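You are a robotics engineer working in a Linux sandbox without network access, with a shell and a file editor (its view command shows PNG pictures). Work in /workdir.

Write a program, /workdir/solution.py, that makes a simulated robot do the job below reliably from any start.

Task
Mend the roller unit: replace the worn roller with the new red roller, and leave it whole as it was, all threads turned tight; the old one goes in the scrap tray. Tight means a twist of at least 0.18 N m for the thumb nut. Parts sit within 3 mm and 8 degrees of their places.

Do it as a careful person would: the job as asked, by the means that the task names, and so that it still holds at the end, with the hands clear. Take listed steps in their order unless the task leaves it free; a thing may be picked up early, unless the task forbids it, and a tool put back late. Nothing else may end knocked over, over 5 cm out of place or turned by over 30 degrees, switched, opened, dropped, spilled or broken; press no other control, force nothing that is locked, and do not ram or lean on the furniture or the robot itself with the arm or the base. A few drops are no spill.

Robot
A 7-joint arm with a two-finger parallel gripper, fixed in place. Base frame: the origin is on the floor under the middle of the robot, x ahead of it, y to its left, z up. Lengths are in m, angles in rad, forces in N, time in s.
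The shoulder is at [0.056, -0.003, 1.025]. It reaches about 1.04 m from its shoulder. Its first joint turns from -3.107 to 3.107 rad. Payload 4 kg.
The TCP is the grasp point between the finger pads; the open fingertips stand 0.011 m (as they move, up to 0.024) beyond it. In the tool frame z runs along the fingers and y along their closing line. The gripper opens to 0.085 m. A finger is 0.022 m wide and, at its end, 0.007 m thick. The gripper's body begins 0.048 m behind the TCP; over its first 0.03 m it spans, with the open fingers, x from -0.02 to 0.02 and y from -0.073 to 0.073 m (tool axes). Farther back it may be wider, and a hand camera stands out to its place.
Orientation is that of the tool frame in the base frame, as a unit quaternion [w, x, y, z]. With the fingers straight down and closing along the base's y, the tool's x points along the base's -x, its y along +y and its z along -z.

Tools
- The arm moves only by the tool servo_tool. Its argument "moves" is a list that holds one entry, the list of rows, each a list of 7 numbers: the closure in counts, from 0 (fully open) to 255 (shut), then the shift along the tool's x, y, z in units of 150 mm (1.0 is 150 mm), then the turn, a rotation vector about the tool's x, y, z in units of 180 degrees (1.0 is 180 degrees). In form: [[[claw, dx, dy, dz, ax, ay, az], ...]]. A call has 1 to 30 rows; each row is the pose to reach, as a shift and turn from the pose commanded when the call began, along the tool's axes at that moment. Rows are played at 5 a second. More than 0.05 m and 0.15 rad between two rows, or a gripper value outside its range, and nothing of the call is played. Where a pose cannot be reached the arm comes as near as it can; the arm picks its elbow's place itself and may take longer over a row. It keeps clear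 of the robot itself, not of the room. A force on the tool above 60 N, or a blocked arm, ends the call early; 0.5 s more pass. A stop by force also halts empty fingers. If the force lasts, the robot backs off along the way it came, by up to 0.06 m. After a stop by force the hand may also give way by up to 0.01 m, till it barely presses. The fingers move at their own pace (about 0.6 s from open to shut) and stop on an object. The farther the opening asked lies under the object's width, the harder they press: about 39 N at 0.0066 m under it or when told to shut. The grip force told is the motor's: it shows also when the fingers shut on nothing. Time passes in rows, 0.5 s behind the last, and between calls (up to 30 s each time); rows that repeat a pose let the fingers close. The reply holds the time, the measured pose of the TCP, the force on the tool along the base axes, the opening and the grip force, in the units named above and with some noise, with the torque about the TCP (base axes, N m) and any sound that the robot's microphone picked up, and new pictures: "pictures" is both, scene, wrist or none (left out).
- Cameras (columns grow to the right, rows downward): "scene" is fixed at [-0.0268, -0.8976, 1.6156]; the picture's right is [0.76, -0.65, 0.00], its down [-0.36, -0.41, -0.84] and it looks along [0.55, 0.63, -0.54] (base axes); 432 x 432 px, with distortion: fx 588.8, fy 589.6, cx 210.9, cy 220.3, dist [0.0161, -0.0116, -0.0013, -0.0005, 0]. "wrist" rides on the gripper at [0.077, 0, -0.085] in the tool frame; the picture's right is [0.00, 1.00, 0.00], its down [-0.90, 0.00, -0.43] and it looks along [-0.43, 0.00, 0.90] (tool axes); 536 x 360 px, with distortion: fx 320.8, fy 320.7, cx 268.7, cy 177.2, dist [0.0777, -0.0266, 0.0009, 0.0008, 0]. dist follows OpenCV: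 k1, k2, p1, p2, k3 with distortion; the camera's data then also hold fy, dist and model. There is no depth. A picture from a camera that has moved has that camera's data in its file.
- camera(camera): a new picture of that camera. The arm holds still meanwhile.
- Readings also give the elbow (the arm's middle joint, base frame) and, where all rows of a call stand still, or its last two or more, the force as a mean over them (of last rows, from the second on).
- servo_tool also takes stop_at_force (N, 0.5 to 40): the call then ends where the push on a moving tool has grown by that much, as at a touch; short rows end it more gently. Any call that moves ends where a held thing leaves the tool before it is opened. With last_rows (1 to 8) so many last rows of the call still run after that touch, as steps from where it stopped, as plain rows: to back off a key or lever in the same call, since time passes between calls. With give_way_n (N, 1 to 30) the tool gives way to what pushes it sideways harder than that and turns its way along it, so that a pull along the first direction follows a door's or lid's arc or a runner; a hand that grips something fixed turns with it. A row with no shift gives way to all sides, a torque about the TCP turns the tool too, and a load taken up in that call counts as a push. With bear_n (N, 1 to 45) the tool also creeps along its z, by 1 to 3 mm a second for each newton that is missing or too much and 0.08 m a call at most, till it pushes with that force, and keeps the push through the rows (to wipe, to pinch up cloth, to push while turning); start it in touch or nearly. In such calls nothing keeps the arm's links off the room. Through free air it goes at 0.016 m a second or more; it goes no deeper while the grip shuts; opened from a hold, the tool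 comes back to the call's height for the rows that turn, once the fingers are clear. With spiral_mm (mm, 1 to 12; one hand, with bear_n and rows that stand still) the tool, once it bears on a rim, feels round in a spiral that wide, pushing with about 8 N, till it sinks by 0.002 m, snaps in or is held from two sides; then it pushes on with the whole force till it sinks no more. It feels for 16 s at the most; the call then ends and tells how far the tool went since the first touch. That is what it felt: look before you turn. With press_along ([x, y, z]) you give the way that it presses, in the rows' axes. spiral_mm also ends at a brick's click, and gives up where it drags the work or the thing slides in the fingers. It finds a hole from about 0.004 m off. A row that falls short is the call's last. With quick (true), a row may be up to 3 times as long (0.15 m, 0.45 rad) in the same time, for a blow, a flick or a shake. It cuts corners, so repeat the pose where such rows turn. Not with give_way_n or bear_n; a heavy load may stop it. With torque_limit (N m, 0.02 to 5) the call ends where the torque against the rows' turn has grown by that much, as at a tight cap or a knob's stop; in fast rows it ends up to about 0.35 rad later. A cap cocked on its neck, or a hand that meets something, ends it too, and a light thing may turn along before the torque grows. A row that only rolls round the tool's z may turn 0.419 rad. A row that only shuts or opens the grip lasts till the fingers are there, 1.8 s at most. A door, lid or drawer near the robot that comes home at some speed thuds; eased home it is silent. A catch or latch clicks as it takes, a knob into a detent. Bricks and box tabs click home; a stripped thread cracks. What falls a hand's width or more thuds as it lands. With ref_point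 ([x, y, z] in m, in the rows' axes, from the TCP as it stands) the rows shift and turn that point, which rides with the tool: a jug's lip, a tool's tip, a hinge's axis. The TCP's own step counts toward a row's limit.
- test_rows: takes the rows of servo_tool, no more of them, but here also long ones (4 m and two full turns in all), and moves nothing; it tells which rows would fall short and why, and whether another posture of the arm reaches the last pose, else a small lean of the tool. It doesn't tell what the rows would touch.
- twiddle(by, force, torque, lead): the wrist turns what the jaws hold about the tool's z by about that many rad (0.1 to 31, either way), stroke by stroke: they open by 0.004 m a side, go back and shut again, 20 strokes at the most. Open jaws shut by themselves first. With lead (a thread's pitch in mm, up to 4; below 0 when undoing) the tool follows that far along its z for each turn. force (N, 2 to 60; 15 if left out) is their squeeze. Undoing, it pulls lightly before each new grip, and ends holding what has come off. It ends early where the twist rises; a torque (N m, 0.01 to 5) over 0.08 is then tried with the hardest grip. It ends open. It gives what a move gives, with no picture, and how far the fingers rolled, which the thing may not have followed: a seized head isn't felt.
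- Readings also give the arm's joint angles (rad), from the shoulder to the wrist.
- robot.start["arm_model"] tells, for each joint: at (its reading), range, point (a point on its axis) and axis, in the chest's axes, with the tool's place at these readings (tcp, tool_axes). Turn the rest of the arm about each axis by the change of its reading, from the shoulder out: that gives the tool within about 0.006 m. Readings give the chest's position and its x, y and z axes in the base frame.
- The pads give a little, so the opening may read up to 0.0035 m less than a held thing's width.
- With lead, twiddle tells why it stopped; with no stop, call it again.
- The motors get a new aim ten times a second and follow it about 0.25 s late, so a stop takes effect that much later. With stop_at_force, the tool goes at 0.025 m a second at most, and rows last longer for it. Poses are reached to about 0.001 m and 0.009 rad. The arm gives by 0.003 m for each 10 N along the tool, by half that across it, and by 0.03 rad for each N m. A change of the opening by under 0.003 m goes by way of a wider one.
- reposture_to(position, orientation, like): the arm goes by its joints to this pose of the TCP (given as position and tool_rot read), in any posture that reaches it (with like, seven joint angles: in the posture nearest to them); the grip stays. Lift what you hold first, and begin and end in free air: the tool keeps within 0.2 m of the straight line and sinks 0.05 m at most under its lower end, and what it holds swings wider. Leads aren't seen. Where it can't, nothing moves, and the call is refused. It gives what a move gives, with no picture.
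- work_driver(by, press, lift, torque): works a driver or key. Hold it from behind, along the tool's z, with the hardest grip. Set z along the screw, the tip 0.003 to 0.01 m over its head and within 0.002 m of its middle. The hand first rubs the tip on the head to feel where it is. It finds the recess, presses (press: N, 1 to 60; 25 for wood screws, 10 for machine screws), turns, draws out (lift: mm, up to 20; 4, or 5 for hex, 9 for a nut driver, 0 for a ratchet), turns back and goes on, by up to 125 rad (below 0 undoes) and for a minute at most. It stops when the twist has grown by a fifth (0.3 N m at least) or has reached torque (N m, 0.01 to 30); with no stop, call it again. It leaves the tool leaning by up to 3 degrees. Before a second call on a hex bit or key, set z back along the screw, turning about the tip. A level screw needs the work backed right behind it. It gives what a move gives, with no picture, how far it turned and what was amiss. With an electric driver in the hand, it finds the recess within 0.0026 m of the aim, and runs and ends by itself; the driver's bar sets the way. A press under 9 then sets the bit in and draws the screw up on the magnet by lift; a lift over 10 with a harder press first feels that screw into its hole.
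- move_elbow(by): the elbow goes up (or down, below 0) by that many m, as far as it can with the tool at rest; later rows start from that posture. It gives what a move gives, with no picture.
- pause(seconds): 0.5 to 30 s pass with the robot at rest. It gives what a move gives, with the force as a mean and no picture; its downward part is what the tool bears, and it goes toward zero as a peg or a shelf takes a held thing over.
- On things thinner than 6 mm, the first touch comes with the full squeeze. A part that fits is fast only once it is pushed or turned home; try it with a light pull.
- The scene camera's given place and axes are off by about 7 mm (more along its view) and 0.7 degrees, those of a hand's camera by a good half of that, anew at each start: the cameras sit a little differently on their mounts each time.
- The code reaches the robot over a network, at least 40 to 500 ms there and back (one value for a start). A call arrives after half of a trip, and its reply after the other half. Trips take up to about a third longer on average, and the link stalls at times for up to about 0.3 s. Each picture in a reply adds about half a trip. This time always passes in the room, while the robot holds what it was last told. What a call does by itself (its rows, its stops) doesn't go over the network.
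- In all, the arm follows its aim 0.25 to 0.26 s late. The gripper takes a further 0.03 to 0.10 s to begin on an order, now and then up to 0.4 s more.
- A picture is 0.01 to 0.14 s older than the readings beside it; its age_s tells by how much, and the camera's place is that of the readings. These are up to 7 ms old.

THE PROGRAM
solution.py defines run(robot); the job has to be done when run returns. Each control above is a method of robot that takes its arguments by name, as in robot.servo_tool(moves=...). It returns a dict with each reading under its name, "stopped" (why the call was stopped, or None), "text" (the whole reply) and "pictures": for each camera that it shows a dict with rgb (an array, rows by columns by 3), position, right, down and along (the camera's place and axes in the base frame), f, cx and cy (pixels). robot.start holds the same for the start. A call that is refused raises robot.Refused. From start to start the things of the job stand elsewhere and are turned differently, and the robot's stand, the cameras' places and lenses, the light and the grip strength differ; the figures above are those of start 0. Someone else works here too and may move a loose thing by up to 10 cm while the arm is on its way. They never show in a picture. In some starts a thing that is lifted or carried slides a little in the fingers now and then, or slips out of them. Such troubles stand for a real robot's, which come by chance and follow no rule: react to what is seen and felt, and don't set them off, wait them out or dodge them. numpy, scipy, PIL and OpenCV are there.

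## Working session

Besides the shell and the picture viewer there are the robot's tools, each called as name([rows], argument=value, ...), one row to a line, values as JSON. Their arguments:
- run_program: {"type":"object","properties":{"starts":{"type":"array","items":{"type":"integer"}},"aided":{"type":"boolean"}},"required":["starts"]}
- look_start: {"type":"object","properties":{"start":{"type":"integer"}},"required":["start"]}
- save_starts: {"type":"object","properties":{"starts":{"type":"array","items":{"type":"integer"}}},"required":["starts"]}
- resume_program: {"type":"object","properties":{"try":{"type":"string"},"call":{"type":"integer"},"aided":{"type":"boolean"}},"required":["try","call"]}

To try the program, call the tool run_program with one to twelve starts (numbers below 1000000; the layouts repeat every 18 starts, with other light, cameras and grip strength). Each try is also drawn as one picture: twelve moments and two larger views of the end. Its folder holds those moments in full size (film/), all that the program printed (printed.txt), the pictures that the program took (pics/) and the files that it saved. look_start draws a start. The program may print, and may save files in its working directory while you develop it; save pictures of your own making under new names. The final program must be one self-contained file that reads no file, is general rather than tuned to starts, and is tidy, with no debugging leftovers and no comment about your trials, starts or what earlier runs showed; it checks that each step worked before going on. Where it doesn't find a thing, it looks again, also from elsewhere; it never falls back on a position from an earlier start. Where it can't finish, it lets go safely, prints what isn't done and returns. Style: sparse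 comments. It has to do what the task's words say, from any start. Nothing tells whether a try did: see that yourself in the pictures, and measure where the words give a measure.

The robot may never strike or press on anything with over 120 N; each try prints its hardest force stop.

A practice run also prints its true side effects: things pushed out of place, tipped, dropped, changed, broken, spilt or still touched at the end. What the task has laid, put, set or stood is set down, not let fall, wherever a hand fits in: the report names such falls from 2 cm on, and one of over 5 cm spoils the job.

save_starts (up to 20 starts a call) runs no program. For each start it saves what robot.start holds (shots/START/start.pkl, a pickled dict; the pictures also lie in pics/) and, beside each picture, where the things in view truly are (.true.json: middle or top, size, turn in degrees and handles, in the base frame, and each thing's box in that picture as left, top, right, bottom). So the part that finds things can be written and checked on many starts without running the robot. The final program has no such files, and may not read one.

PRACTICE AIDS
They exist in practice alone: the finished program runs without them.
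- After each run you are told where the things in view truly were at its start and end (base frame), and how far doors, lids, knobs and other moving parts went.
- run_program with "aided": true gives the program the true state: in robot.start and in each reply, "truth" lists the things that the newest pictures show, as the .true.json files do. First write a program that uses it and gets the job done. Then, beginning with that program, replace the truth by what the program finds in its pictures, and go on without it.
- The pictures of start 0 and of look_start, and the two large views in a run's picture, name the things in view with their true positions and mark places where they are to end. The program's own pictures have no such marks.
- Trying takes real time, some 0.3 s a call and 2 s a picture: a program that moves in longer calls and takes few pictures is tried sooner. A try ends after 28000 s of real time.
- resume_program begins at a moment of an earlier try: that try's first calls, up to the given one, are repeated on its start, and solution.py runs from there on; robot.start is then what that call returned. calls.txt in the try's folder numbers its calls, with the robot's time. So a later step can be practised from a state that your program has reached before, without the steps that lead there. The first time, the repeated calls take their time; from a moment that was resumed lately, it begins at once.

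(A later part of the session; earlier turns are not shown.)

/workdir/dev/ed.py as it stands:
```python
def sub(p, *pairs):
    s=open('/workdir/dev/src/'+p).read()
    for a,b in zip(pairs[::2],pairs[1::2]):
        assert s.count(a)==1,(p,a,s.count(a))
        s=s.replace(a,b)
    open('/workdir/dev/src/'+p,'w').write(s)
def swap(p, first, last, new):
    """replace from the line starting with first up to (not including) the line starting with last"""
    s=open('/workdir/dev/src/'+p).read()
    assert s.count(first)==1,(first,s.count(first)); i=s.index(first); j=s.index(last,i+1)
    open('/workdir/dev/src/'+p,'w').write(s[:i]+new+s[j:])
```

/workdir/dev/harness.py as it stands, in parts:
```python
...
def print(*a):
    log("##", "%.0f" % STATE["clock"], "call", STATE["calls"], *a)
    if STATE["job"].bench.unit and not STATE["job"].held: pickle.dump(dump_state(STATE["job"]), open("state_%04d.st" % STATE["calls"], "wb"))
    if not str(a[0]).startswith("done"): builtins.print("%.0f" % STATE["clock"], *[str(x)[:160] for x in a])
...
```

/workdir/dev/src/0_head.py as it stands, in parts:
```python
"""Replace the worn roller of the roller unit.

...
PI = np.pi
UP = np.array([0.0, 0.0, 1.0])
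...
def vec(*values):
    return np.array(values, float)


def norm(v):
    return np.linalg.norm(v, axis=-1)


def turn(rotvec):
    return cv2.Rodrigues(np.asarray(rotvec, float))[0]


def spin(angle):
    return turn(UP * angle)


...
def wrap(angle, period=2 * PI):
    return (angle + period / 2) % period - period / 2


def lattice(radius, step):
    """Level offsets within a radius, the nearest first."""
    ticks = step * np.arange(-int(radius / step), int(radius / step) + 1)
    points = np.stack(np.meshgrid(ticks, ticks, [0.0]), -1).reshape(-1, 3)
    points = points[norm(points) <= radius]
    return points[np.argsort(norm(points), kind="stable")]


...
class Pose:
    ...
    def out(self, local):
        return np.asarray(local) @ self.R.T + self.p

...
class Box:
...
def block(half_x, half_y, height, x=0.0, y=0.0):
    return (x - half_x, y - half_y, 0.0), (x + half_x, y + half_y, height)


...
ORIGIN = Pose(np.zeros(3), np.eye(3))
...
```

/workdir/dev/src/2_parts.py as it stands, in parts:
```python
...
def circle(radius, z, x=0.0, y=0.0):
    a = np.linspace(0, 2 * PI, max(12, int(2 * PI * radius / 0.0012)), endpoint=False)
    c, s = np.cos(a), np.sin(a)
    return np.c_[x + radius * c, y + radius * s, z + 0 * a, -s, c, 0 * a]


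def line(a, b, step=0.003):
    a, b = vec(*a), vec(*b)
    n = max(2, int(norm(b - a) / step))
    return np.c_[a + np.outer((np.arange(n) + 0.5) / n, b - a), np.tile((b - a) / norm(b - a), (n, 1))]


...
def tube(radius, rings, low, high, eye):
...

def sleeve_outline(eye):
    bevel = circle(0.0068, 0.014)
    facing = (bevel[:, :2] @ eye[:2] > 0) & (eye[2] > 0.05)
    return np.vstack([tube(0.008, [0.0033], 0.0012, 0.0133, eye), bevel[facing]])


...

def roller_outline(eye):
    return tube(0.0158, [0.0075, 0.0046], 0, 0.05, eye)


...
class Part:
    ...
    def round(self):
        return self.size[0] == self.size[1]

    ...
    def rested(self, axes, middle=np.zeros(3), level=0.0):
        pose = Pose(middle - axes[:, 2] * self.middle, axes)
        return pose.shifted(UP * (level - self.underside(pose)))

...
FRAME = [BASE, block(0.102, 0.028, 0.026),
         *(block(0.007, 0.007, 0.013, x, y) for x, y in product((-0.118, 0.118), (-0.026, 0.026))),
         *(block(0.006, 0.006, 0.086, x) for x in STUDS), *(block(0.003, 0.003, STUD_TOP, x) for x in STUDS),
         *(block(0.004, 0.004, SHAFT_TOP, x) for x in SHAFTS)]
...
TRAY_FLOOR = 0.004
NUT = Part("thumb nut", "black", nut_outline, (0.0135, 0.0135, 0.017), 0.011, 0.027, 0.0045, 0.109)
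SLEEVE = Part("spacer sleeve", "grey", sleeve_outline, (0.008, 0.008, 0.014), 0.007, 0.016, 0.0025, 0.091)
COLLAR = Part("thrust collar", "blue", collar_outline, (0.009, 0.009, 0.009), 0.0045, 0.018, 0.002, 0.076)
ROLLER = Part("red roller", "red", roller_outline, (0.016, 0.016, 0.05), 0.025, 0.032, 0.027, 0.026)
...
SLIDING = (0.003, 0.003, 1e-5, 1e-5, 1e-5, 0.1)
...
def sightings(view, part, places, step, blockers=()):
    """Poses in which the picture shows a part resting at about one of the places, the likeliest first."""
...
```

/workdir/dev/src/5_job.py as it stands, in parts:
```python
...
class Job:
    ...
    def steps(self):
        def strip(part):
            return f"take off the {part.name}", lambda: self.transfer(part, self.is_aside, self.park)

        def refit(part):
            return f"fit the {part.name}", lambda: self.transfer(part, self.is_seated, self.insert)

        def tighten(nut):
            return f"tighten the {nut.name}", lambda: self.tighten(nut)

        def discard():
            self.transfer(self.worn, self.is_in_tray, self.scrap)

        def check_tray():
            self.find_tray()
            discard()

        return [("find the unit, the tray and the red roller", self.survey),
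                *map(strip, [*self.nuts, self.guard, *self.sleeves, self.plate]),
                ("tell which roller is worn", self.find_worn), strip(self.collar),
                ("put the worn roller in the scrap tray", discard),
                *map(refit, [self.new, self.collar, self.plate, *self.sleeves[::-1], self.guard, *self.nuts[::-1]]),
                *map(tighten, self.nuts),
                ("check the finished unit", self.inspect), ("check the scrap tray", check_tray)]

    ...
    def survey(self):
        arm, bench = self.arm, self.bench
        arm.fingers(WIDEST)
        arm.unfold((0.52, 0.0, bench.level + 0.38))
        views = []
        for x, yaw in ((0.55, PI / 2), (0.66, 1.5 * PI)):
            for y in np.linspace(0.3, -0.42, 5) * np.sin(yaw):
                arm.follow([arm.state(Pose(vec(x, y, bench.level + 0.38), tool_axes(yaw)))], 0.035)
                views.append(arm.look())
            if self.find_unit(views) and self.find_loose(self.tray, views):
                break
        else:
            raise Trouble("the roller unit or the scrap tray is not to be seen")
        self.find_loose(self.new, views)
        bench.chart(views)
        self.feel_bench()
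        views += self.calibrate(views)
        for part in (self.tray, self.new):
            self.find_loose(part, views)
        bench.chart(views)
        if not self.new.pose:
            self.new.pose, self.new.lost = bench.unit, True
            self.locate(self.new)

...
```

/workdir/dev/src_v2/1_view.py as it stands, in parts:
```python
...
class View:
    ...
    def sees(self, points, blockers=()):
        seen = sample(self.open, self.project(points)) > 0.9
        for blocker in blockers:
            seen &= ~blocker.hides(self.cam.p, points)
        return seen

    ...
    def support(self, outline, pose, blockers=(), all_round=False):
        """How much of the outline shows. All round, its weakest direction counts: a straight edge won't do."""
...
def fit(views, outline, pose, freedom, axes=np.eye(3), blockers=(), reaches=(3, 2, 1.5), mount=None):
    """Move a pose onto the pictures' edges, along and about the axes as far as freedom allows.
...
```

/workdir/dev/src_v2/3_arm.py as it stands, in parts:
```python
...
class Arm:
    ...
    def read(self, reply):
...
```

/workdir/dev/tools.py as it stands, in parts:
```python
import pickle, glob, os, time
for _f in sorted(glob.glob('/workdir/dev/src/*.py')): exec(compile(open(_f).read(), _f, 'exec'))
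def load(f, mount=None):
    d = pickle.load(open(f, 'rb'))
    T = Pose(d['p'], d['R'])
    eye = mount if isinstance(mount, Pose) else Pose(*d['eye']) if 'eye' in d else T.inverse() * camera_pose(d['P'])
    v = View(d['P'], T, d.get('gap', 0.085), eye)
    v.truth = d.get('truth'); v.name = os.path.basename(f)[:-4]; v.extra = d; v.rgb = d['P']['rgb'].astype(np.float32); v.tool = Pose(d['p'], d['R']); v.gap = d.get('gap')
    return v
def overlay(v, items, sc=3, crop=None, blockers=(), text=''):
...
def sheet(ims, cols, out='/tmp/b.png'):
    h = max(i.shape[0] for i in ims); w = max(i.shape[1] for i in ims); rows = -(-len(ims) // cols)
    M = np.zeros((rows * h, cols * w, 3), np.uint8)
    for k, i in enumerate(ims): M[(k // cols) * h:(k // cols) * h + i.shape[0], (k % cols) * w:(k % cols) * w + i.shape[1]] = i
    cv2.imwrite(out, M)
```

```bash
cd /workdir; grep "PIC" runs/025_start9/log.txt | sed -n 13,34p | python3 -c "
import sys,re
for l in sys.stdin:
    print(l.split()[1], re.findall(r'(?:thumb nut|spacer sleeve) \[[^]]*\] y\S+ t\d+', l))
" | cut -c1-260; grep "PIC" runs/026_start9/log.txt | python3 -c "
import sys,re
for l in sys.stdin:
    print(l.split()[1], re.findall(r'(?:thumb nut|spacer sleeve) \[[^]]*\] y\S+ t\d+', l))
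" | cut -c1-260
cat > /tmp/a.py <<'E'
exec(open('/workdir/dev/tools.py').read())
ims=[]
for part,name,ks,c,yaw in ((SLEEVE,'spacer sleeve',range(2,8),(0.47,0.218),0),(COLLAR,'thrust collar',range(9,15),(0.469,-0.307),0)):
  for k in ks:
    v = load(glob.glob('/workdir/runs/026_start9/%03d_*.pkl'%k)[0])
    lvl=v.extra['unit'][0][2]
    f = sightings(v, part, vec(*c,lvl)+lattice(0.02,0.008), 0.008, [Box(ORIGIN,(0,0,0),(.01,.01,.01))])
    s,p = f[0] if f else (0,Pose(vec(*c,lvl),np.eye(3)))
    ims.append(overlay(v, [(part.outline,p)], sc=5, crop=(vec(*c,lvl+.008),32), text='%.2f up %.1f'%(s,p.R[2,2])))
    print(k, [(round(s,2), np.round(p.out(UP*part.middle),4).tolist(), round(p.heading,2), round(p.R[2,2])) for s,p in f[:2]])
sheet(ims,4)
E
python3 /tmp/a.py
```

```text
013_see_on_studs ['spacer sleeve [0.66, 0.038, 0.838] y-90.0 t0', 'thumb nut [0.475, 0.091, 0.748] y89.0 t0', 'thumb nut [0.66, -0.138, 0.857] y-90.0 t0']
014_lookouts ['spacer sleeve [0.66, 0.038, 0.838] y-90.0 t0', 'thumb nut [0.475, 0.091, 0.748] y89.0 t0', 'thumb nut [0.564, -0.178, 0.748] y43.0 t180']
015_see_loose ['spacer sleeve [0.66, 0.038, 0.838] y-90.0 t0', 'thumb nut [0.475, 0.091, 0.748] y89.0 t0', 'thumb nut [0.564, -0.178, 0.748] y43.0 t180']
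016_see_loose ['spacer sleeve [0.66, 0.038, 0.838] y-90.0 t0', 'thumb nut [0.475, 0.091, 0.748] y89.0 t0', 'thumb nut [0.476, -0.191, 0.748] y73.0 t180']
017_see_loose ['spacer sleeve [0.66, 0.038, 0.838] y-90.0 t0', 'thumb nut [0.475, 0.091, 0.748] y89.0 t0', 'thumb nut [0.476, -0.192, 0.753] y0.0 t90']
018_see_loose ['spacer sleeve [0.66, 0.038, 0.838] y-90.0 t0', 'thumb nut [0.475, 0.091, 0.748] y89.0 t0', 'thumb nut [0.477, -0.187, 0.748] y-72.0 t0']
019_see_on_studs ['spacer sleeve [0.66, 0.038, 0.838] y-90.0 t0', 'spacer sleeve [0.66, -0.138, 0.838] y-90.0 t0', 'thumb nut [0.475, 0.091, 0.748] y89.0 t0', 'thumb nut [0.477, -0.187, 0.748] y-72.0 t0']
020_see_loose ['spacer sleeve [0.66, 0.038, 0.838] y-90.0 t0', 'thumb nut [0.475, 0.091, 0.748] y89.0 t0', 'thumb nut [0.477, -0.187, 0.748] y-72.0 t0']
021_see_on_studs ['spacer sleeve [0.66, 0.038, 0.838] y-90.0 t0', 'thumb nut [0.475, 0.091, 0.748] y89.0 t0', 'thumb nut [0.477, -0.187, 0.748] y-72.0 t0']
022_see_loose ['spacer sleeve [0.533, 0.089, 0.747] y-90.0 t0', 'thumb nut [0.475, 0.091, 0.748] y89.0 t0', 'thumb nut [0.477, -0.187, 0.748] y-72.0 t0']
023_see_on_studs ['spacer sleeve [0.533, 0.089, 0.747] y-90.0 t0', 'spacer sleeve [0.66, -0.138, 0.838] y-90.0 t0', 'thumb nut [0.475, 0.091, 0.748] y89.0 t0', 'thumb nut [0.477, -0.187, 0.748] y-72.0 t0']
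024_lookouts ['spacer sleeve [0.533, 0.089, 0.747] y-90.0 t0', 'spacer sleeve [0.595, -0.162, 0.747] y-89.0 t0', 'thumb nut [0.475, 0.091, 0.748] y89.0 t0', 'thumb nut [0.477, -0.187, 0.748] y-72.0 t0']
025_see_loose ['spacer sleeve [0.533, 0.089, 0.747] y-90.0 t0', 'spacer sleeve [0.595, -0.162, 0.747] y-89.0 t0', 'thumb nut [0.475, 0.091, 0.748] y89.0 t0', 'thumb nut [0.477, -0.187, 0.748] y-72.0 t0']
026_see_loose ['spacer sleeve [0.533, 0.089, 0.747] y-90.0 t0', 'spacer sleeve [0.535, -0.186, 0.747] y-15.0 t0', 'thumb nut [0.475, 0.091, 0.748] y89.0 t0', 'thumb nut [0.477, -0.187, 0.748] y-72.0 t0']
027_see_on_studs ['spacer sleeve [0.533, 0.089, 0.747] y-90.0 t0', 'thumb nut [0.475, 0.091, 0.748] y89.0 t0', 'thumb nut [0.477, -0.187, 0.748] y-72.0 t0']
028_see_loose ['spacer sleeve [0.533, 0.089, 0.747] y-90.0 t0', 'thumb nut [0.475, 0.091, 0.748] y89.0 t0', 'thumb nut [0.477, -0.187, 0.748] y-72.0 t0']
029_find_worn ['spacer sleeve [0.533, 0.089, 0.747] y-90.0 t0', 'thumb nut [0.475, 0.091, 0.748] y89.0 t0', 'thumb nut [0.477, -0.187, 0.748] y-72.0 t0']
030_see_on_studs ['spacer sleeve [0.533, 0.089, 0.747] y-90.0 t0', 'thumb nut [0.475, 0.091, 0.748] y89.0 t0', 'thumb nut [0.477, -0.187, 0.748] y-72.0 t0']
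031_see_loose ['spacer sleeve [0.533, 0.089, 0.747] y-90.0 t0', 'spacer sleeve [0.535, -0.186, 0.747] y-15.0 t0', 'thumb nut [0.475, 0.091, 0.748] y89.0 t0', 'thumb nut [0.477, -0.187, 0.748] y-72.0 t0']
032_see_on_studs ['spacer sleeve [0.533, 0.089, 0.747] y-90.0 t0', 'thumb nut [0.475, 0.091, 0.748] y89.0 t0', 'thumb nut [0.477, -0.187, 0.748] y-72.0 t0']
033_lookouts ['spacer sleeve [0.533, 0.089, 0.747] y-90.0 t0', 'thumb nut [0.475, 0.091, 0.748] y89.0 t0', 'thumb nut [0.477, -0.187, 0.748] y-72.0 t0']
034_see_loose ['spacer sleeve [0.533, 0.089, 0.747] y-90.0 t0', 'thumb nut [0.475, 0.091, 0.748] y89.0 t0', 'thumb nut [0.477, -0.187, 0.748] y-72.0 t0']
001_see_loose ['spacer sleeve [0.532, 0.089, 0.747] y-89.0 t0', 'thumb nut [0.475, 0.091, 0.748] y89.0 t0', 'thumb nut [0.606, -0.156, 0.748] y-147.0 t0']
002__resume ['spacer sleeve [0.47, 0.218, 0.748] y-161.0 t90', 'thumb nut [0.475, 0.091, 0.748] y89.0 t0', 'thumb nut [0.606, -0.156, 0.748] y-147.0 t0']
003__resume ['spacer sleeve [0.47, 0.218, 0.748] y-161.0 t90', 'thumb nut [0.475, 0.091, 0.748] y89.0 t0', 'thumb nut [0.606, -0.156, 0.748] y-147.0 t0']
004__resume ['spacer sleeve [0.47, 0.218, 0.748] y-161.0 t90', 'thumb nut [0.475, 0.091, 0.748] y89.0 t0', 'thumb nut [0.606, -0.156, 0.748] y-147.0 t0']
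005__resume ['spacer sleeve [0.47, 0.218, 0.748] y-161.0 t90', 'thumb nut [0.475, 0.091, 0.748] y89.0 t0', 'thumb nut [0.606, -0.156, 0.748] y-147.0 t0']
006__resume ['spacer sleeve [0.47, 0.218, 0.748] y-161.0 t90', 'thumb nut [0.475, 0.091, 0.748] y89.0 t0', 'thumb nut [0.606, -0.156, 0.748] y-147.0 t0']
007__resume ['spacer sleeve [0.47, 0.218, 0.748] y-161.0 t90', 'thumb nut [0.475, 0.091, 0.748] y89.0 t0', 'thumb nut [0.606, -0.156, 0.748] y-147.0 t0']
008_see_loose ['spacer sleeve [0.47, 0.218, 0.748] y-161.0 t90', 'spacer sleeve [0.583, -0.166, 0.747] y-7.0 t180', 'thumb nut [0.475, 0.091, 0.748] y89.0 t0', 'thumb nut [0.606, -0.156, 0.748] y-147.0 t0']
009__resume ['spacer sleeve [0.47, 0.218, 0.748] y-161.0 t90', 'spacer sleeve [0.583, -0.166, 0.747] y-7.0 t180', 'thumb nut [0.475, 0.091, 0.748] y89.0 t0', 'thumb nut [0.606, -0.156, 0.748] y-147.0 t0']
010__resume ['spacer sleeve [0.47, 0.218, 0.748] y-161.0 t90', 'thumb nut [0.475, 0.091, 0.748] y89.0 t0', 'thumb nut [0.606, -0.156, 0.748] y-147.0 t0']
011__resume ['spacer sleeve [0.47, 0.218, 0.748] y-161.0 t90', 'thumb nut [0.475, 0.091, 0.748] y89.0 t0', 'thumb nut [0.606, -0.156, 0.748] y-147.0 t0']
012__resume ['spacer sleeve [0.47, 0.218, 0.748] y-161.0 t90', 'thumb nut [0.475, 0.091, 0.748] y89.0 t0', 'thumb nut [0.606, -0.156, 0.748] y-147.0 t0']
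013__resume ['spacer sleeve [0.47, 0.218, 0.748] y-161.0 t90', 'thumb nut [0.475, 0.091, 0.748] y89.0 t0', 'thumb nut [0.606, -0.156, 0.748] y-147.0 t0']
014__resume ['spacer sleeve [0.47, 0.218, 0.748] y-161.0 t90', 'spacer sleeve [0.583, -0.166, 0.747] y-7.0 t180', 'thumb nut [0.475, 0.091, 0.748] y89.0 t0', 'thumb nut [0.606, -0.156, 0.748] y-147.0 t0']
015_see_loose ['spacer sleeve [0.47, 0.218, 0.748] y-161.0 t90', 'spacer sleeve [0.583, -0.166, 0.747] y-7.0 t180', 'thumb nut [0.475, 0.091, 0.748] y89.0 t0', 'thumb nut [0.606, -0.156, 0.748] y-147.0 t0']
016_lookouts ['spacer sleeve [0.47, 0.218, 0.748] y-161.0 t90', 'spacer sleeve [0.583, -0.166, 0.747] y-7.0 t180', 'thumb nut [0.475, 0.091, 0.748] y89.0 t0', 'thumb nut [0.606, -0.156, 0.748] y-147.0 t0']
017_see_loose ['spacer sleeve [0.47, 0.218, 0.748] y-161.0 t90', 'spacer sleeve [0.583, -0.166, 0.747] y-7.0 t180', 'thumb nut [0.475, 0.091, 0.748] y89.0 t0', 'thumb nut [0.606, -0.156, 0.748] y-147.0 t0']
2 [(0.42, [0.4694, 0.2182, 0.7478], 1.84, 0), (0.38, [0.4709, 0.2185, 0.7468], 0.12, 1)]
3 [(0.37, [0.4689, 0.2182, 0.7468], -0.17, 1), (0.29, [0.4772, 0.2187, 0.7468], -0.0, 1)]
4 [(0.39, [0.4679, 0.2155, 0.7468], -0.0, 1), (0.3, [0.4596, 0.2108, 0.7478], 2.05, 0)]
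5 [(0.41, [0.4689, 0.2192, 0.7478], 1.72, 0), (0.36, [0.4699, 0.2182, 0.7468], 0.01, 1)]
6 [(0.44, [0.4682, 0.2167, 0.7468], -0.2, 1), (0.42, [0.4799, 0.2206, 0.7468], -0.0, 1)]
7 [(0.25, [0.4675, 0.217, 0.7468], -0.0, 1), (0.22, [0.4746, 0.2152, 0.7468], -0.0, 1)]
9 [(0.57, [0.4692, -0.3052, 0.7443], 0.0, 1), (0.37, [0.4689, -0.3074, 0.7488], -0.15, 0)]
10 [(0.45, [0.473, -0.3086, 0.7443], -0.0, 1), (0.4, [0.4677, -0.3061, 0.7443], -0.0, 1)]
11 [(0.38, [0.4688, -0.3074, 0.7488], 3.0, 0), (0.38, [0.4688, -0.3069, 0.7488], -0.14, 0)]
12 [(0.71, [0.4689, -0.3077, 0.7488], 2.97, 0), (0.69, [0.469, -0.3072, 0.7488], -0.14, 0)]
13 [(0.4, [0.4737, -0.3083, 0.7443], 0.0, 1), (0.39, [0.472, -0.308, 0.7488], 3.01, 0)]
14 [(0.48, [0.4686, -0.3082, 0.7488], 2.98, 0), (0.46, [0.4676, -0.304, 0.7443], 0.0, 1)]
```

View /tmp/b.png

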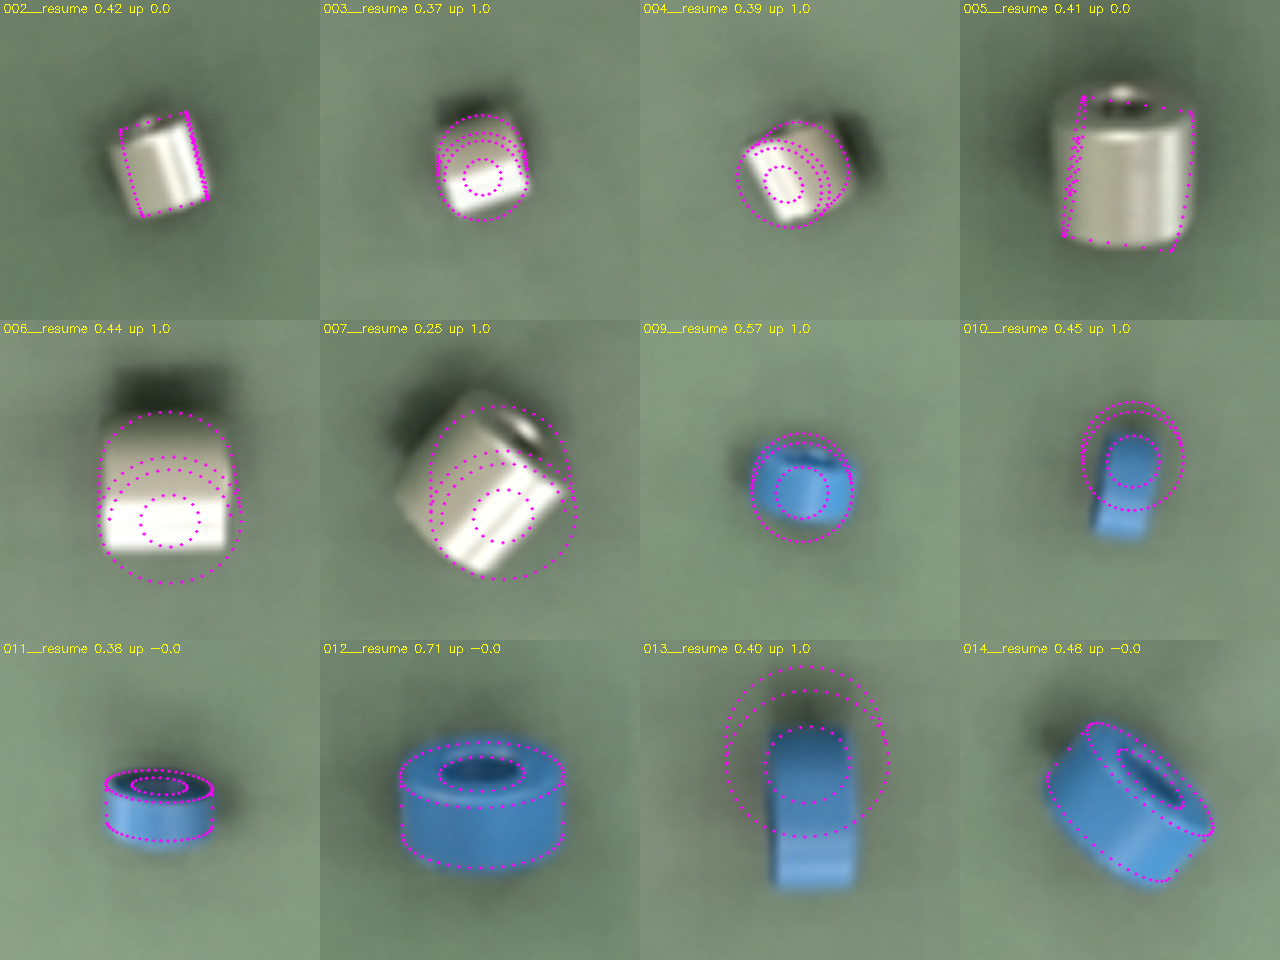

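```bash
cd /workdir; cp -r dev/src dev/src_v3; cat > /tmp/a.py <<'E'
exec(open('/workdir/dev/tools.py').read())
def rounded(radius, height, bore, fillet, eye):
    sight = (eye - UP * height / 2) / norm(eye - UP * height / 2)
    edges = [e for e in tube(radius, [], fillet, height - fillet, eye) if e[5]]
    edges = [np.array(edges).reshape(-1, 6)]
    for z, end in ((fillet, -1), (height - fillet, 1)):
        rim = circle(radius - fillet, z)
        outward = rim[:, :3] * (1, 1, 0) / (radius - fillet)
        along, across = end * sight[2], outward @ sight
        angle = np.arctan2(np.abs(across), abs(along))
        inner = across * along > 0
        angle[inner] = np.minimum(angle[inner], PI / 4)
        rim[:, :3] += fillet * (outward * np.cos(angle)[:, None] + end * UP * np.sin(angle)[:, None])
        if along > 0.15:
            edges += [rim, circle(bore, z + end * fillet)]
        else:
            edges.append(rim[(across > 0) == (along < 0)])
    return np.vstack(edges)
ims=[]
for part,ks,c,h,bore in ((SLEEVE,range(2,8),(0.4697,0.218),np.radians(-161),.0033),(COLLAR,range(9,15),(0.469,-0.307),np.radians(-9),.0047)):
  vs=[load(glob.glob('/workdir/runs/026_start9/%03d_*.pkl'%k)[0]) for k in ks]
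  lvl=vs[0].extra['unit'][0][2]
  for b in (0.0004,0.0008,0.0012,0.0016):
    o=lambda eye: rounded(part.size[0],part.size[2],bore,b,eye)
    p=part.rested(spin(h)@turn([PI/2,0,0]),vec(*c,0),lvl)
    p=fit(vs,o,p,SLIDING)
    print(part.name,b,np.round(p.out(UP*part.middle),4),round(np.degrees(p.heading)),[ '%.2f/%.2f'%(v.support(o,p),v.support(o,p,all_round=True)) for v in vs])
    if b==0.0008: ims+=[overlay(v,[(o,p)],sc=5,crop=(vec(*c,lvl+.008),32)) for v in vs]
sheet(ims,4)
E
python3 /tmp/a.py
```

```text
spacer sleeve 0.0004 [0.4703 0.2177 0.7478] -163 ['0.51/0.32', '0.64/0.43', '0.39/0.04', '0.53/0.33', '0.61/0.39', '0.53/0.28']
spacer sleeve 0.0008 [0.4702 0.2178 0.7478] -163 ['0.53/0.35', '0.69/0.49', '0.39/0.05', '0.57/0.38', '0.61/0.40', '0.52/0.24']
spacer sleeve 0.0012 [0.4701 0.218  0.7478] -162 ['0.54/0.38', '0.73/0.57', '0.40/0.08', '0.63/0.44', '0.63/0.40', '0.47/0.17']
spacer sleeve 0.0016 [0.4701 0.2181 0.7478] -162 ['0.53/0.38', '0.70/0.60', '0.39/0.09', '0.62/0.43', '0.59/0.40', '0.45/0.15']
thrust collar 0.0004 [ 0.4689 -0.3075  0.7488] -9 ['0.65/0.47', '0.84/0.63', '0.72/0.47', '0.70/0.57', '0.83/0.52', '0.71/0.57']
thrust collar 0.0008 [ 0.4689 -0.3075  0.7488] -9 ['0.66/0.48', '0.85/0.63', '0.72/0.47', '0.70/0.58', '0.86/0.60', '0.72/0.57']
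thrust collar 0.0012 [ 0.4689 -0.3074  0.7488] -9 ['0.66/0.47', '0.80/0.64', '0.71/0.44', '0.72/0.60', '0.81/0.58', '0.70/0.56']
thrust collar 0.0016 [ 0.4689 -0.3074  0.7488] -9 ['0.66/0.48', '0.78/0.65', '0.69/0.43', '0.73/0.62', '0.77/0.60', '0.70/0.55']
```

View /tmp/b.png

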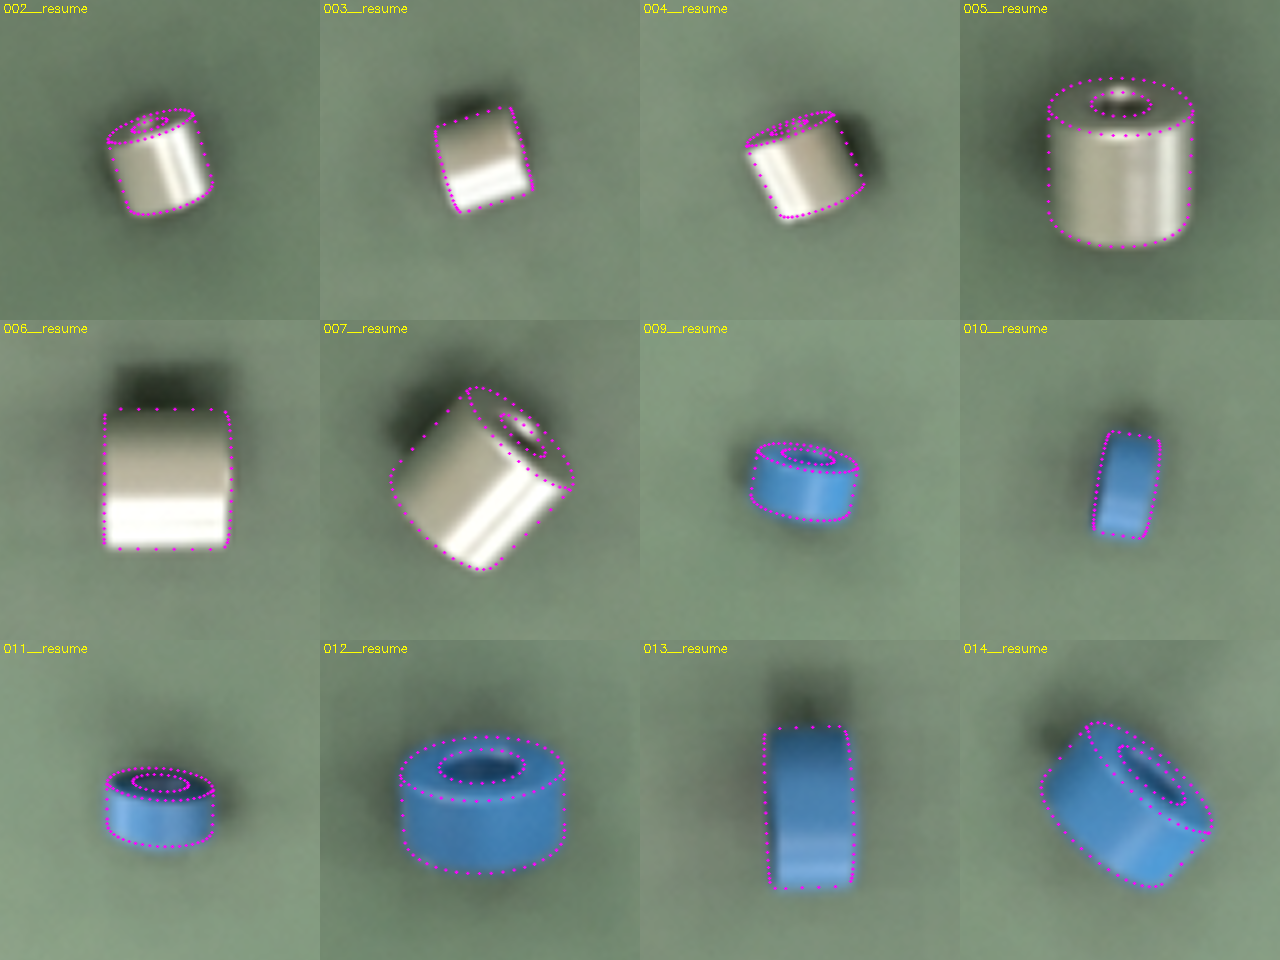

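```bash
cd /workdir; cat > dev/v7.py <<'E'
"""sightings of loose round parts against the truth: v7.py [srcdir] [kinds]"""
import sys, glob, pickle, os
src = sys.argv[1]
exec(open('/workdir/dev/tools.py').read().replace('dev/src/', 'dev/%s/' % src))
KINDS = {'spacer sleeve': SLEEVE, 'thrust collar': COLLAR, 'thumb nut': NUT, 'red roller': ROLLER, 'worn roller': replace(ROLLER, colour='brown')}
want = sys.argv[2].split(',')
rows = []
for r in sorted(glob.glob('/workdir/runs/0*/')):
    if int(r.split('/')[-2][:3]) < 8: continue
    count = {}
    for f in sorted(glob.glob(r + '*.pkl')):
        if any(w in f for w in ('survey', 'calibrate', 'gauge')): continue
        d = pickle.load(open(f, 'rb'))
        if not d.get('unit') or not d.get('truth'): continue
        lvl, v = d['unit'][0][2], None
        for t in d['truth']:
            if t['name'] not in KINDS or not any(w in t['name'] for w in want): continue
            part, c = KINDS[t['name']], vec(*t['centre'])
            if c[2] > lvl + 0.03 or 10 < t['tilt'] < 80 or 100 < t['tilt'] < 170: continue
            v = v or load(f)
            unit = Pose(*d['unit']); obst = [Box(unit, *k) for k in FRAME] + [Box(unit, *block(.102, .028, .109))]
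            if not v.sees(c + lattice(0.025, 0.008), obst).all() or norm(v.cam.p - c) > 0.38: continue
            side = 80 <= t['tilt'] <= 100
            key = (t['name'], side, norm(v.cam.p - c) > 0.22); count[key] = count.get(key, 0) + 1
            if count[key] > (12 if side else 3): continue
            floor = lvl + (TRAY_FLOOR if t['name'] == 'worn roller' and c[2] - lvl - (0.016 if side else 0.025) > 0.002 else 0)
            found = sightings(v, part, vec(c[0] + .002, c[1] - .003, floor) + lattice(0.025, 0.008), 0.008, obst)
            def right(p):
                if norm((p.out(UP * part.size[2] / 2) - c)[:2]) > 0.0025: return False
                if side: return abs(p.R[2, 2]) < .1 and abs(wrap(p.heading - np.radians(t['yaw']), PI)) < 0.25 or (abs(p.R[2,2]) < .1 and part is not SLEEVE and part is not COLLAR)
                return p.R[2, 2] > .9 if t['tilt'] < 10 or part is not NUT else p.R[2, 2] < -.9
            good = max([s for s, p in found if right(p)], default=0); bad = max([s for s, p in found if not right(p)], default=0)
            rows.append((key, good, bad, f[14:]))
for key in sorted({r[0] for r in rows}):
    g = np.array([r[1:3] for r in rows if r[0] == key])
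    print(key, len(g), 'true min/10%%/med %.2f %.2f %.2f' % (g[:, 0].min(), np.percentile(g[:, 0], 10), np.median(g[:, 0])), 'wrong med/max %.2f %.2f' % (np.median(g[:, 1]), g[:, 1].max()), 'margin min %.2f' % (g[:, 0] - g[:, 1]).min(), 'losses', (g[:, 0] <= g[:, 1]).sum())
for r in rows:
    if r[1] - r[2] < 0.1 or r[1] < 0.45: print('  ', r[0], '%.2f %.2f' % r[1:3], r[3])
E
export OMP_NUM_THREADS=1; (timeout 550 python3 dev/v7.py src_v3 sleeve,collar > /tmp/o1.txt 2>&1) & (timeout 550 python3 dev/v7.py src_v3 nut,roller > /tmp/o2.txt 2>&1); wait; cat /tmp/o1.txt /tmp/o2.txt | cut -c1-170
```

```text
('spacer sleeve', False, np.False_) 34 true min/10%/med 0.65 0.68 0.77 wrong med/max 0.40 0.56 margin min 0.20 losses 0
('spacer sleeve', False, np.True_) 27 true min/10%/med 0.49 0.57 0.64 wrong med/max 0.45 0.59 margin min -0.01 losses 1
('spacer sleeve', True, np.False_) 3 true min/10%/med -0.03 -0.02 0.00 wrong med/max 0.41 0.43 margin min -0.43 losses 3
('spacer sleeve', True, np.True_) 3 true min/10%/med 0.15 0.17 0.25 wrong med/max 0.39 0.42 margin min -0.24 losses 3
('thrust collar', False, np.False_) 21 true min/10%/med 0.85 0.89 0.91 wrong med/max 0.43 0.57 margin min 0.28 losses 0
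('thrust collar', False, np.True_) 5 true min/10%/med 0.76 0.76 0.84 wrong med/max 0.47 0.67 margin min 0.09 losses 0
('thrust collar', True, np.False_) 3 true min/10%/med 0.19 0.24 0.46 wrong med/max 0.40 0.48 margin min -0.21 losses 1
('thrust collar', True, np.True_) 3 true min/10%/med 0.33 0.34 0.38 wrong med/max 0.45 0.57 margin min -0.19 losses 2
   ('spacer sleeve', False, np.True_) 0.55 0.51 008_start11/034_see_on_studs.pkl
   ('spacer sleeve', False, np.True_) 0.59 0.59 009_start14/024_see_on_studs.pkl
   ('spacer sleeve', False, np.True_) 0.58 0.52 009_start7/035_see_on_studs.pkl
   ('spacer sleeve', False, np.True_) 0.58 0.59 025_start14/033_see_on_studs.pkl
   ('spacer sleeve', False, np.True_) 0.57 0.56 025_start14/045_see_on_studs.pkl
   ('spacer sleeve', False, np.True_) 0.62 0.59 025_start4/025_see_on_studs.pkl
   ('spacer sleeve', False, np.True_) 0.64 0.55 025_start4/029_lookouts.pkl
   ('thrust collar', False, np.True_) 0.76 0.67 025_start4/031_lookouts.pkl
   ('spacer sleeve', True, np.True_) 0.28 0.42 026_start9/002__resume.pkl
   ('spacer sleeve', True, np.True_) 0.25 0.37 026_start9/003__resume.pkl
   ('spacer sleeve', True, np.True_) 0.15 0.39 026_start9/004__resume.pkl
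   ('spacer sleeve', True, np.False_) 0.28 0.41 026_start9/005__resume.pkl
   ('spacer sleeve', True, np.False_) 0.00 0.43 026_start9/006__resume.pkl
   ('spacer sleeve', True, np.False_) -0.03 0.26 026_start9/007__resume.pkl
   ('thrust collar', True, np.True_) 0.38 0.57 026_start9/009__resume.pkl
   ('thrust collar', True, np.True_) 0.33 0.45 026_start9/010__resume.pkl
   ('thrust collar', True, np.True_) 0.39 0.36 026_start9/011__resume.pkl
   ('thrust collar', True, np.False_) 0.19 0.40 026_start9/013__resume.pkl
   ('thrust collar', True, np.False_) 0.46 0.37 026_start9/014__resume.pkl
('red roller', False, np.False_) 16 true min/10%/med 0.80 0.82 0.84 wrong med/max 0.22 0.35 margin min 0.48 losses 0
('red roller', False, np.True_) 17 true min/10%/med 0.80 0.82 0.90 wrong med/max 0.31 0.45 margin min 0.36 losses 0
('red roller', True, np.False_) 12 true min/10%/med 0.61 0.76 0.84 wrong med/max 0.34 0.39 margin min 0.22 losses 0
('red roller', True, np.True_) 1 true min/10%/med 0.64 0.64 0.64 wrong med/max 0.36 0.36 margin min 0.28 losses 0
('thumb nut', False, np.False_) 34 true min/10%/med 0.65 0.68 0.73 wrong med/max 0.42 0.53 margin min 0.16 losses 0
('thumb nut', False, np.True_) 52 true min/10%/med 0.51 0.62 0.75 wrong med/max 0.52 0.59 margin min -0.05 losses 2
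('thumb nut', True, np.False_) 1 true min/10%/med 0.85 0.85 0.85 wrong med/max 0.59 0.59 margin min 0.26 losses 0
('worn roller', False, np.False_) 9 true min/10%/med 0.68 0.69 0.77 wrong med/max 0.24 0.30 margin min 0.43 losses 0
('worn roller', False, np.True_) 4 true min/10%/med 0.78 0.79 0.81 wrong med/max 0.29 0.34 margin min 0.47 losses 0
('worn roller', True, np.False_) 5 true min/10%/med 0.67 0.68 0.72 wrong med/max 0.39 0.39 margin min 0.31 losses 0
('worn roller', True, np.True_) 3 true min/10%/med 0.52 0.54 0.61 wrong med/max 0.31 0.34 margin min 0.21 losses 0
   ('thumb nut', False, np.True_) 0.57 0.49 019_start12/008_lookouts.pkl
   ('thumb nut', False, np.True_) 0.62 0.53 021_start12/005_lookouts.pkl
   ('thumb nut', False, np.True_) 0.62 0.59 021_start12/005_lookouts.pkl
   ('thumb nut', False, np.True_) 0.61 0.54 024_start12/011_lookouts.pkl
   ('thumb nut', False, np.True_) 0.51 0.53 025_start4/020_see_on_studs.pkl
   ('thumb nut', False, np.True_) 0.51 0.56 025_start9/024_lookouts.pkl
```

```bash
cd /workdir; python3 - <<'E'
exec(open('dev/ed.py').read())
swap('2_parts.py', 'def sleeve_outline', 'def roller_outline', '''def barrel(radius, height, streaks, eye):
    """A cylinder seen from its side: its rims, its sides, and lines along it at these angles from the eye."""
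    rims = np.vstack([circle(radius - 0.0003, z) for z in (0.0002, height - 0.0002)])
    lines = [line(foot + UP * 0.001, foot + UP * (height - 0.001), 0.001)
             for foot in (spin(np.arctan2(eye[1], eye[0]) + a)[:, 0] * radius for a in (-1.52, *streaks, 1.52))]
    return np.vstack([rims[rims[:, :2] @ eye[:2] > 0.4 * radius * norm(eye[:2])], *lines])


def sleeve_outline(eye):
    if abs(eye[2]) < 0.9 * norm(eye[:2]):
        # Its ends mirror the bench, and its polished side is streaked.
        return barrel(0.008, 0.014, (-0.4, 0.0, 0.4), eye)
    bevel = circle(0.0068, 0.014)
    facing = (bevel[:, :2] @ eye[:2] > 0) & (eye[2] > 0.05)
    return np.vstack([tube(0.008, [0.0033], 0.0012, 0.0133, eye), bevel[facing]])


def collar_outline(eye):
    if abs(eye[2]) < 0.25 * norm(eye[:2]):
        return barrel(0.009, 0.009, (), eye)
    if abs(eye[2]) < 0.9 * norm(eye[:2]):
        return tube(0.009, [0.0047], 0.0005, 0.0085, eye)
    return tube(0.009, [0.0047], 0.0012, 0.0083, eye)


''')
E
export OMP_NUM_THREADS=1; timeout 550 python3 dev/v7.py src sleeve,collar 2>&1 | cut -c1-170
```

```text
('spacer sleeve', False, np.False_) 34 true min/10%/med 0.65 0.68 0.77 wrong med/max 0.29 0.56 margin min 0.27 losses 0
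('spacer sleeve', False, np.True_) 27 true min/10%/med 0.49 0.57 0.64 wrong med/max 0.38 0.59 margin min -0.01 losses 1
('spacer sleeve', True, np.False_) 3 true min/10%/med 0.43 0.45 0.53 wrong med/max 0.35 0.61 margin min -0.08 losses 1
('spacer sleeve', True, np.True_) 3 true min/10%/med 0.39 0.42 0.57 wrong med/max 0.38 0.42 margin min -0.03 losses 1
('thrust collar', False, np.False_) 21 true min/10%/med 0.85 0.89 0.91 wrong med/max 0.42 0.52 margin min 0.33 losses 0
('thrust collar', False, np.True_) 5 true min/10%/med 0.76 0.76 0.84 wrong med/max 0.52 0.62 margin min 0.14 losses 0
('thrust collar', True, np.False_) 3 true min/10%/med 0.54 0.57 0.70 wrong med/max 0.48 0.62 margin min 0.12 losses 0
('thrust collar', True, np.True_) 3 true min/10%/med 0.43 0.46 0.58 wrong med/max 0.45 0.57 margin min 0.00 losses 0
   ('spacer sleeve', False, np.True_) 0.55 0.50 008_start11/034_see_on_studs.pkl
   ('spacer sleeve', False, np.True_) 0.59 0.59 009_start14/024_see_on_studs.pkl
   ('spacer sleeve', False, np.True_) 0.58 0.49 009_start7/035_see_on_studs.pkl
   ('spacer sleeve', False, np.True_) 0.58 0.59 025_start14/033_see_on_studs.pkl
   ('spacer sleeve', False, np.True_) 0.57 0.56 025_start14/045_see_on_studs.pkl
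   ('spacer sleeve', False, np.True_) 0.62 0.59 025_start4/025_see_on_studs.pkl
   ('spacer sleeve', True, np.True_) 0.39 0.42 026_start9/004__resume.pkl
   ('spacer sleeve', True, np.False_) 0.53 0.61 026_start9/006__resume.pkl
   ('spacer sleeve', True, np.False_) 0.43 0.35 026_start9/007__resume.pkl
   ('thrust collar', True, np.True_) 0.58 0.57 026_start9/009__resume.pkl
   ('thrust collar', True, np.True_) 0.43 0.36 026_start9/011__resume.pkl
```

```bash
cd /workdir; cat > /tmp/a.py <<'E'
exec(open('/workdir/dev/tools.py').read())
ims=[]
def add(f,c,col):
    v=load(glob.glob('/workdir/runs/'+f+'*.pkl')[0]); lvl=v.extra['unit'][0][2]
    if c is None:
        t=[t for t in v.truth if t['name']=='spacer sleeve' and t['centre'][2]<lvl+.03]; t=min(t,key=lambda t:norm(vec(*t['centre'])-v.cam.p)); c=t['centre'][:2]
    ims.append(overlay(v,[],sc=3,crop=(vec(*c,lvl+.008),34)))
    v.rgb=np.dstack([v.colour[col]*255,v.colour['bench']*160,v.colour['black']*255*(col=='grey')]); ims.append(overlay(v,[],sc=3,crop=(vec(*c,lvl+.008),34)))
for k in range(2,8): add('026_start9/%03d'%k,(0.4697,0.218),'grey')
for k in (9,11,14): add('026_start9/%03d'%k,(0.469,-0.307),'blue')
for f in ('008_start11/034','009_start14/024','009_start7/035','025_start14/033','025_start4/025','026_start9/001'): add(f,None,'grey')
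sheet(ims,6)
E
python3 /tmp/a.py
```

```text
(no output)
```

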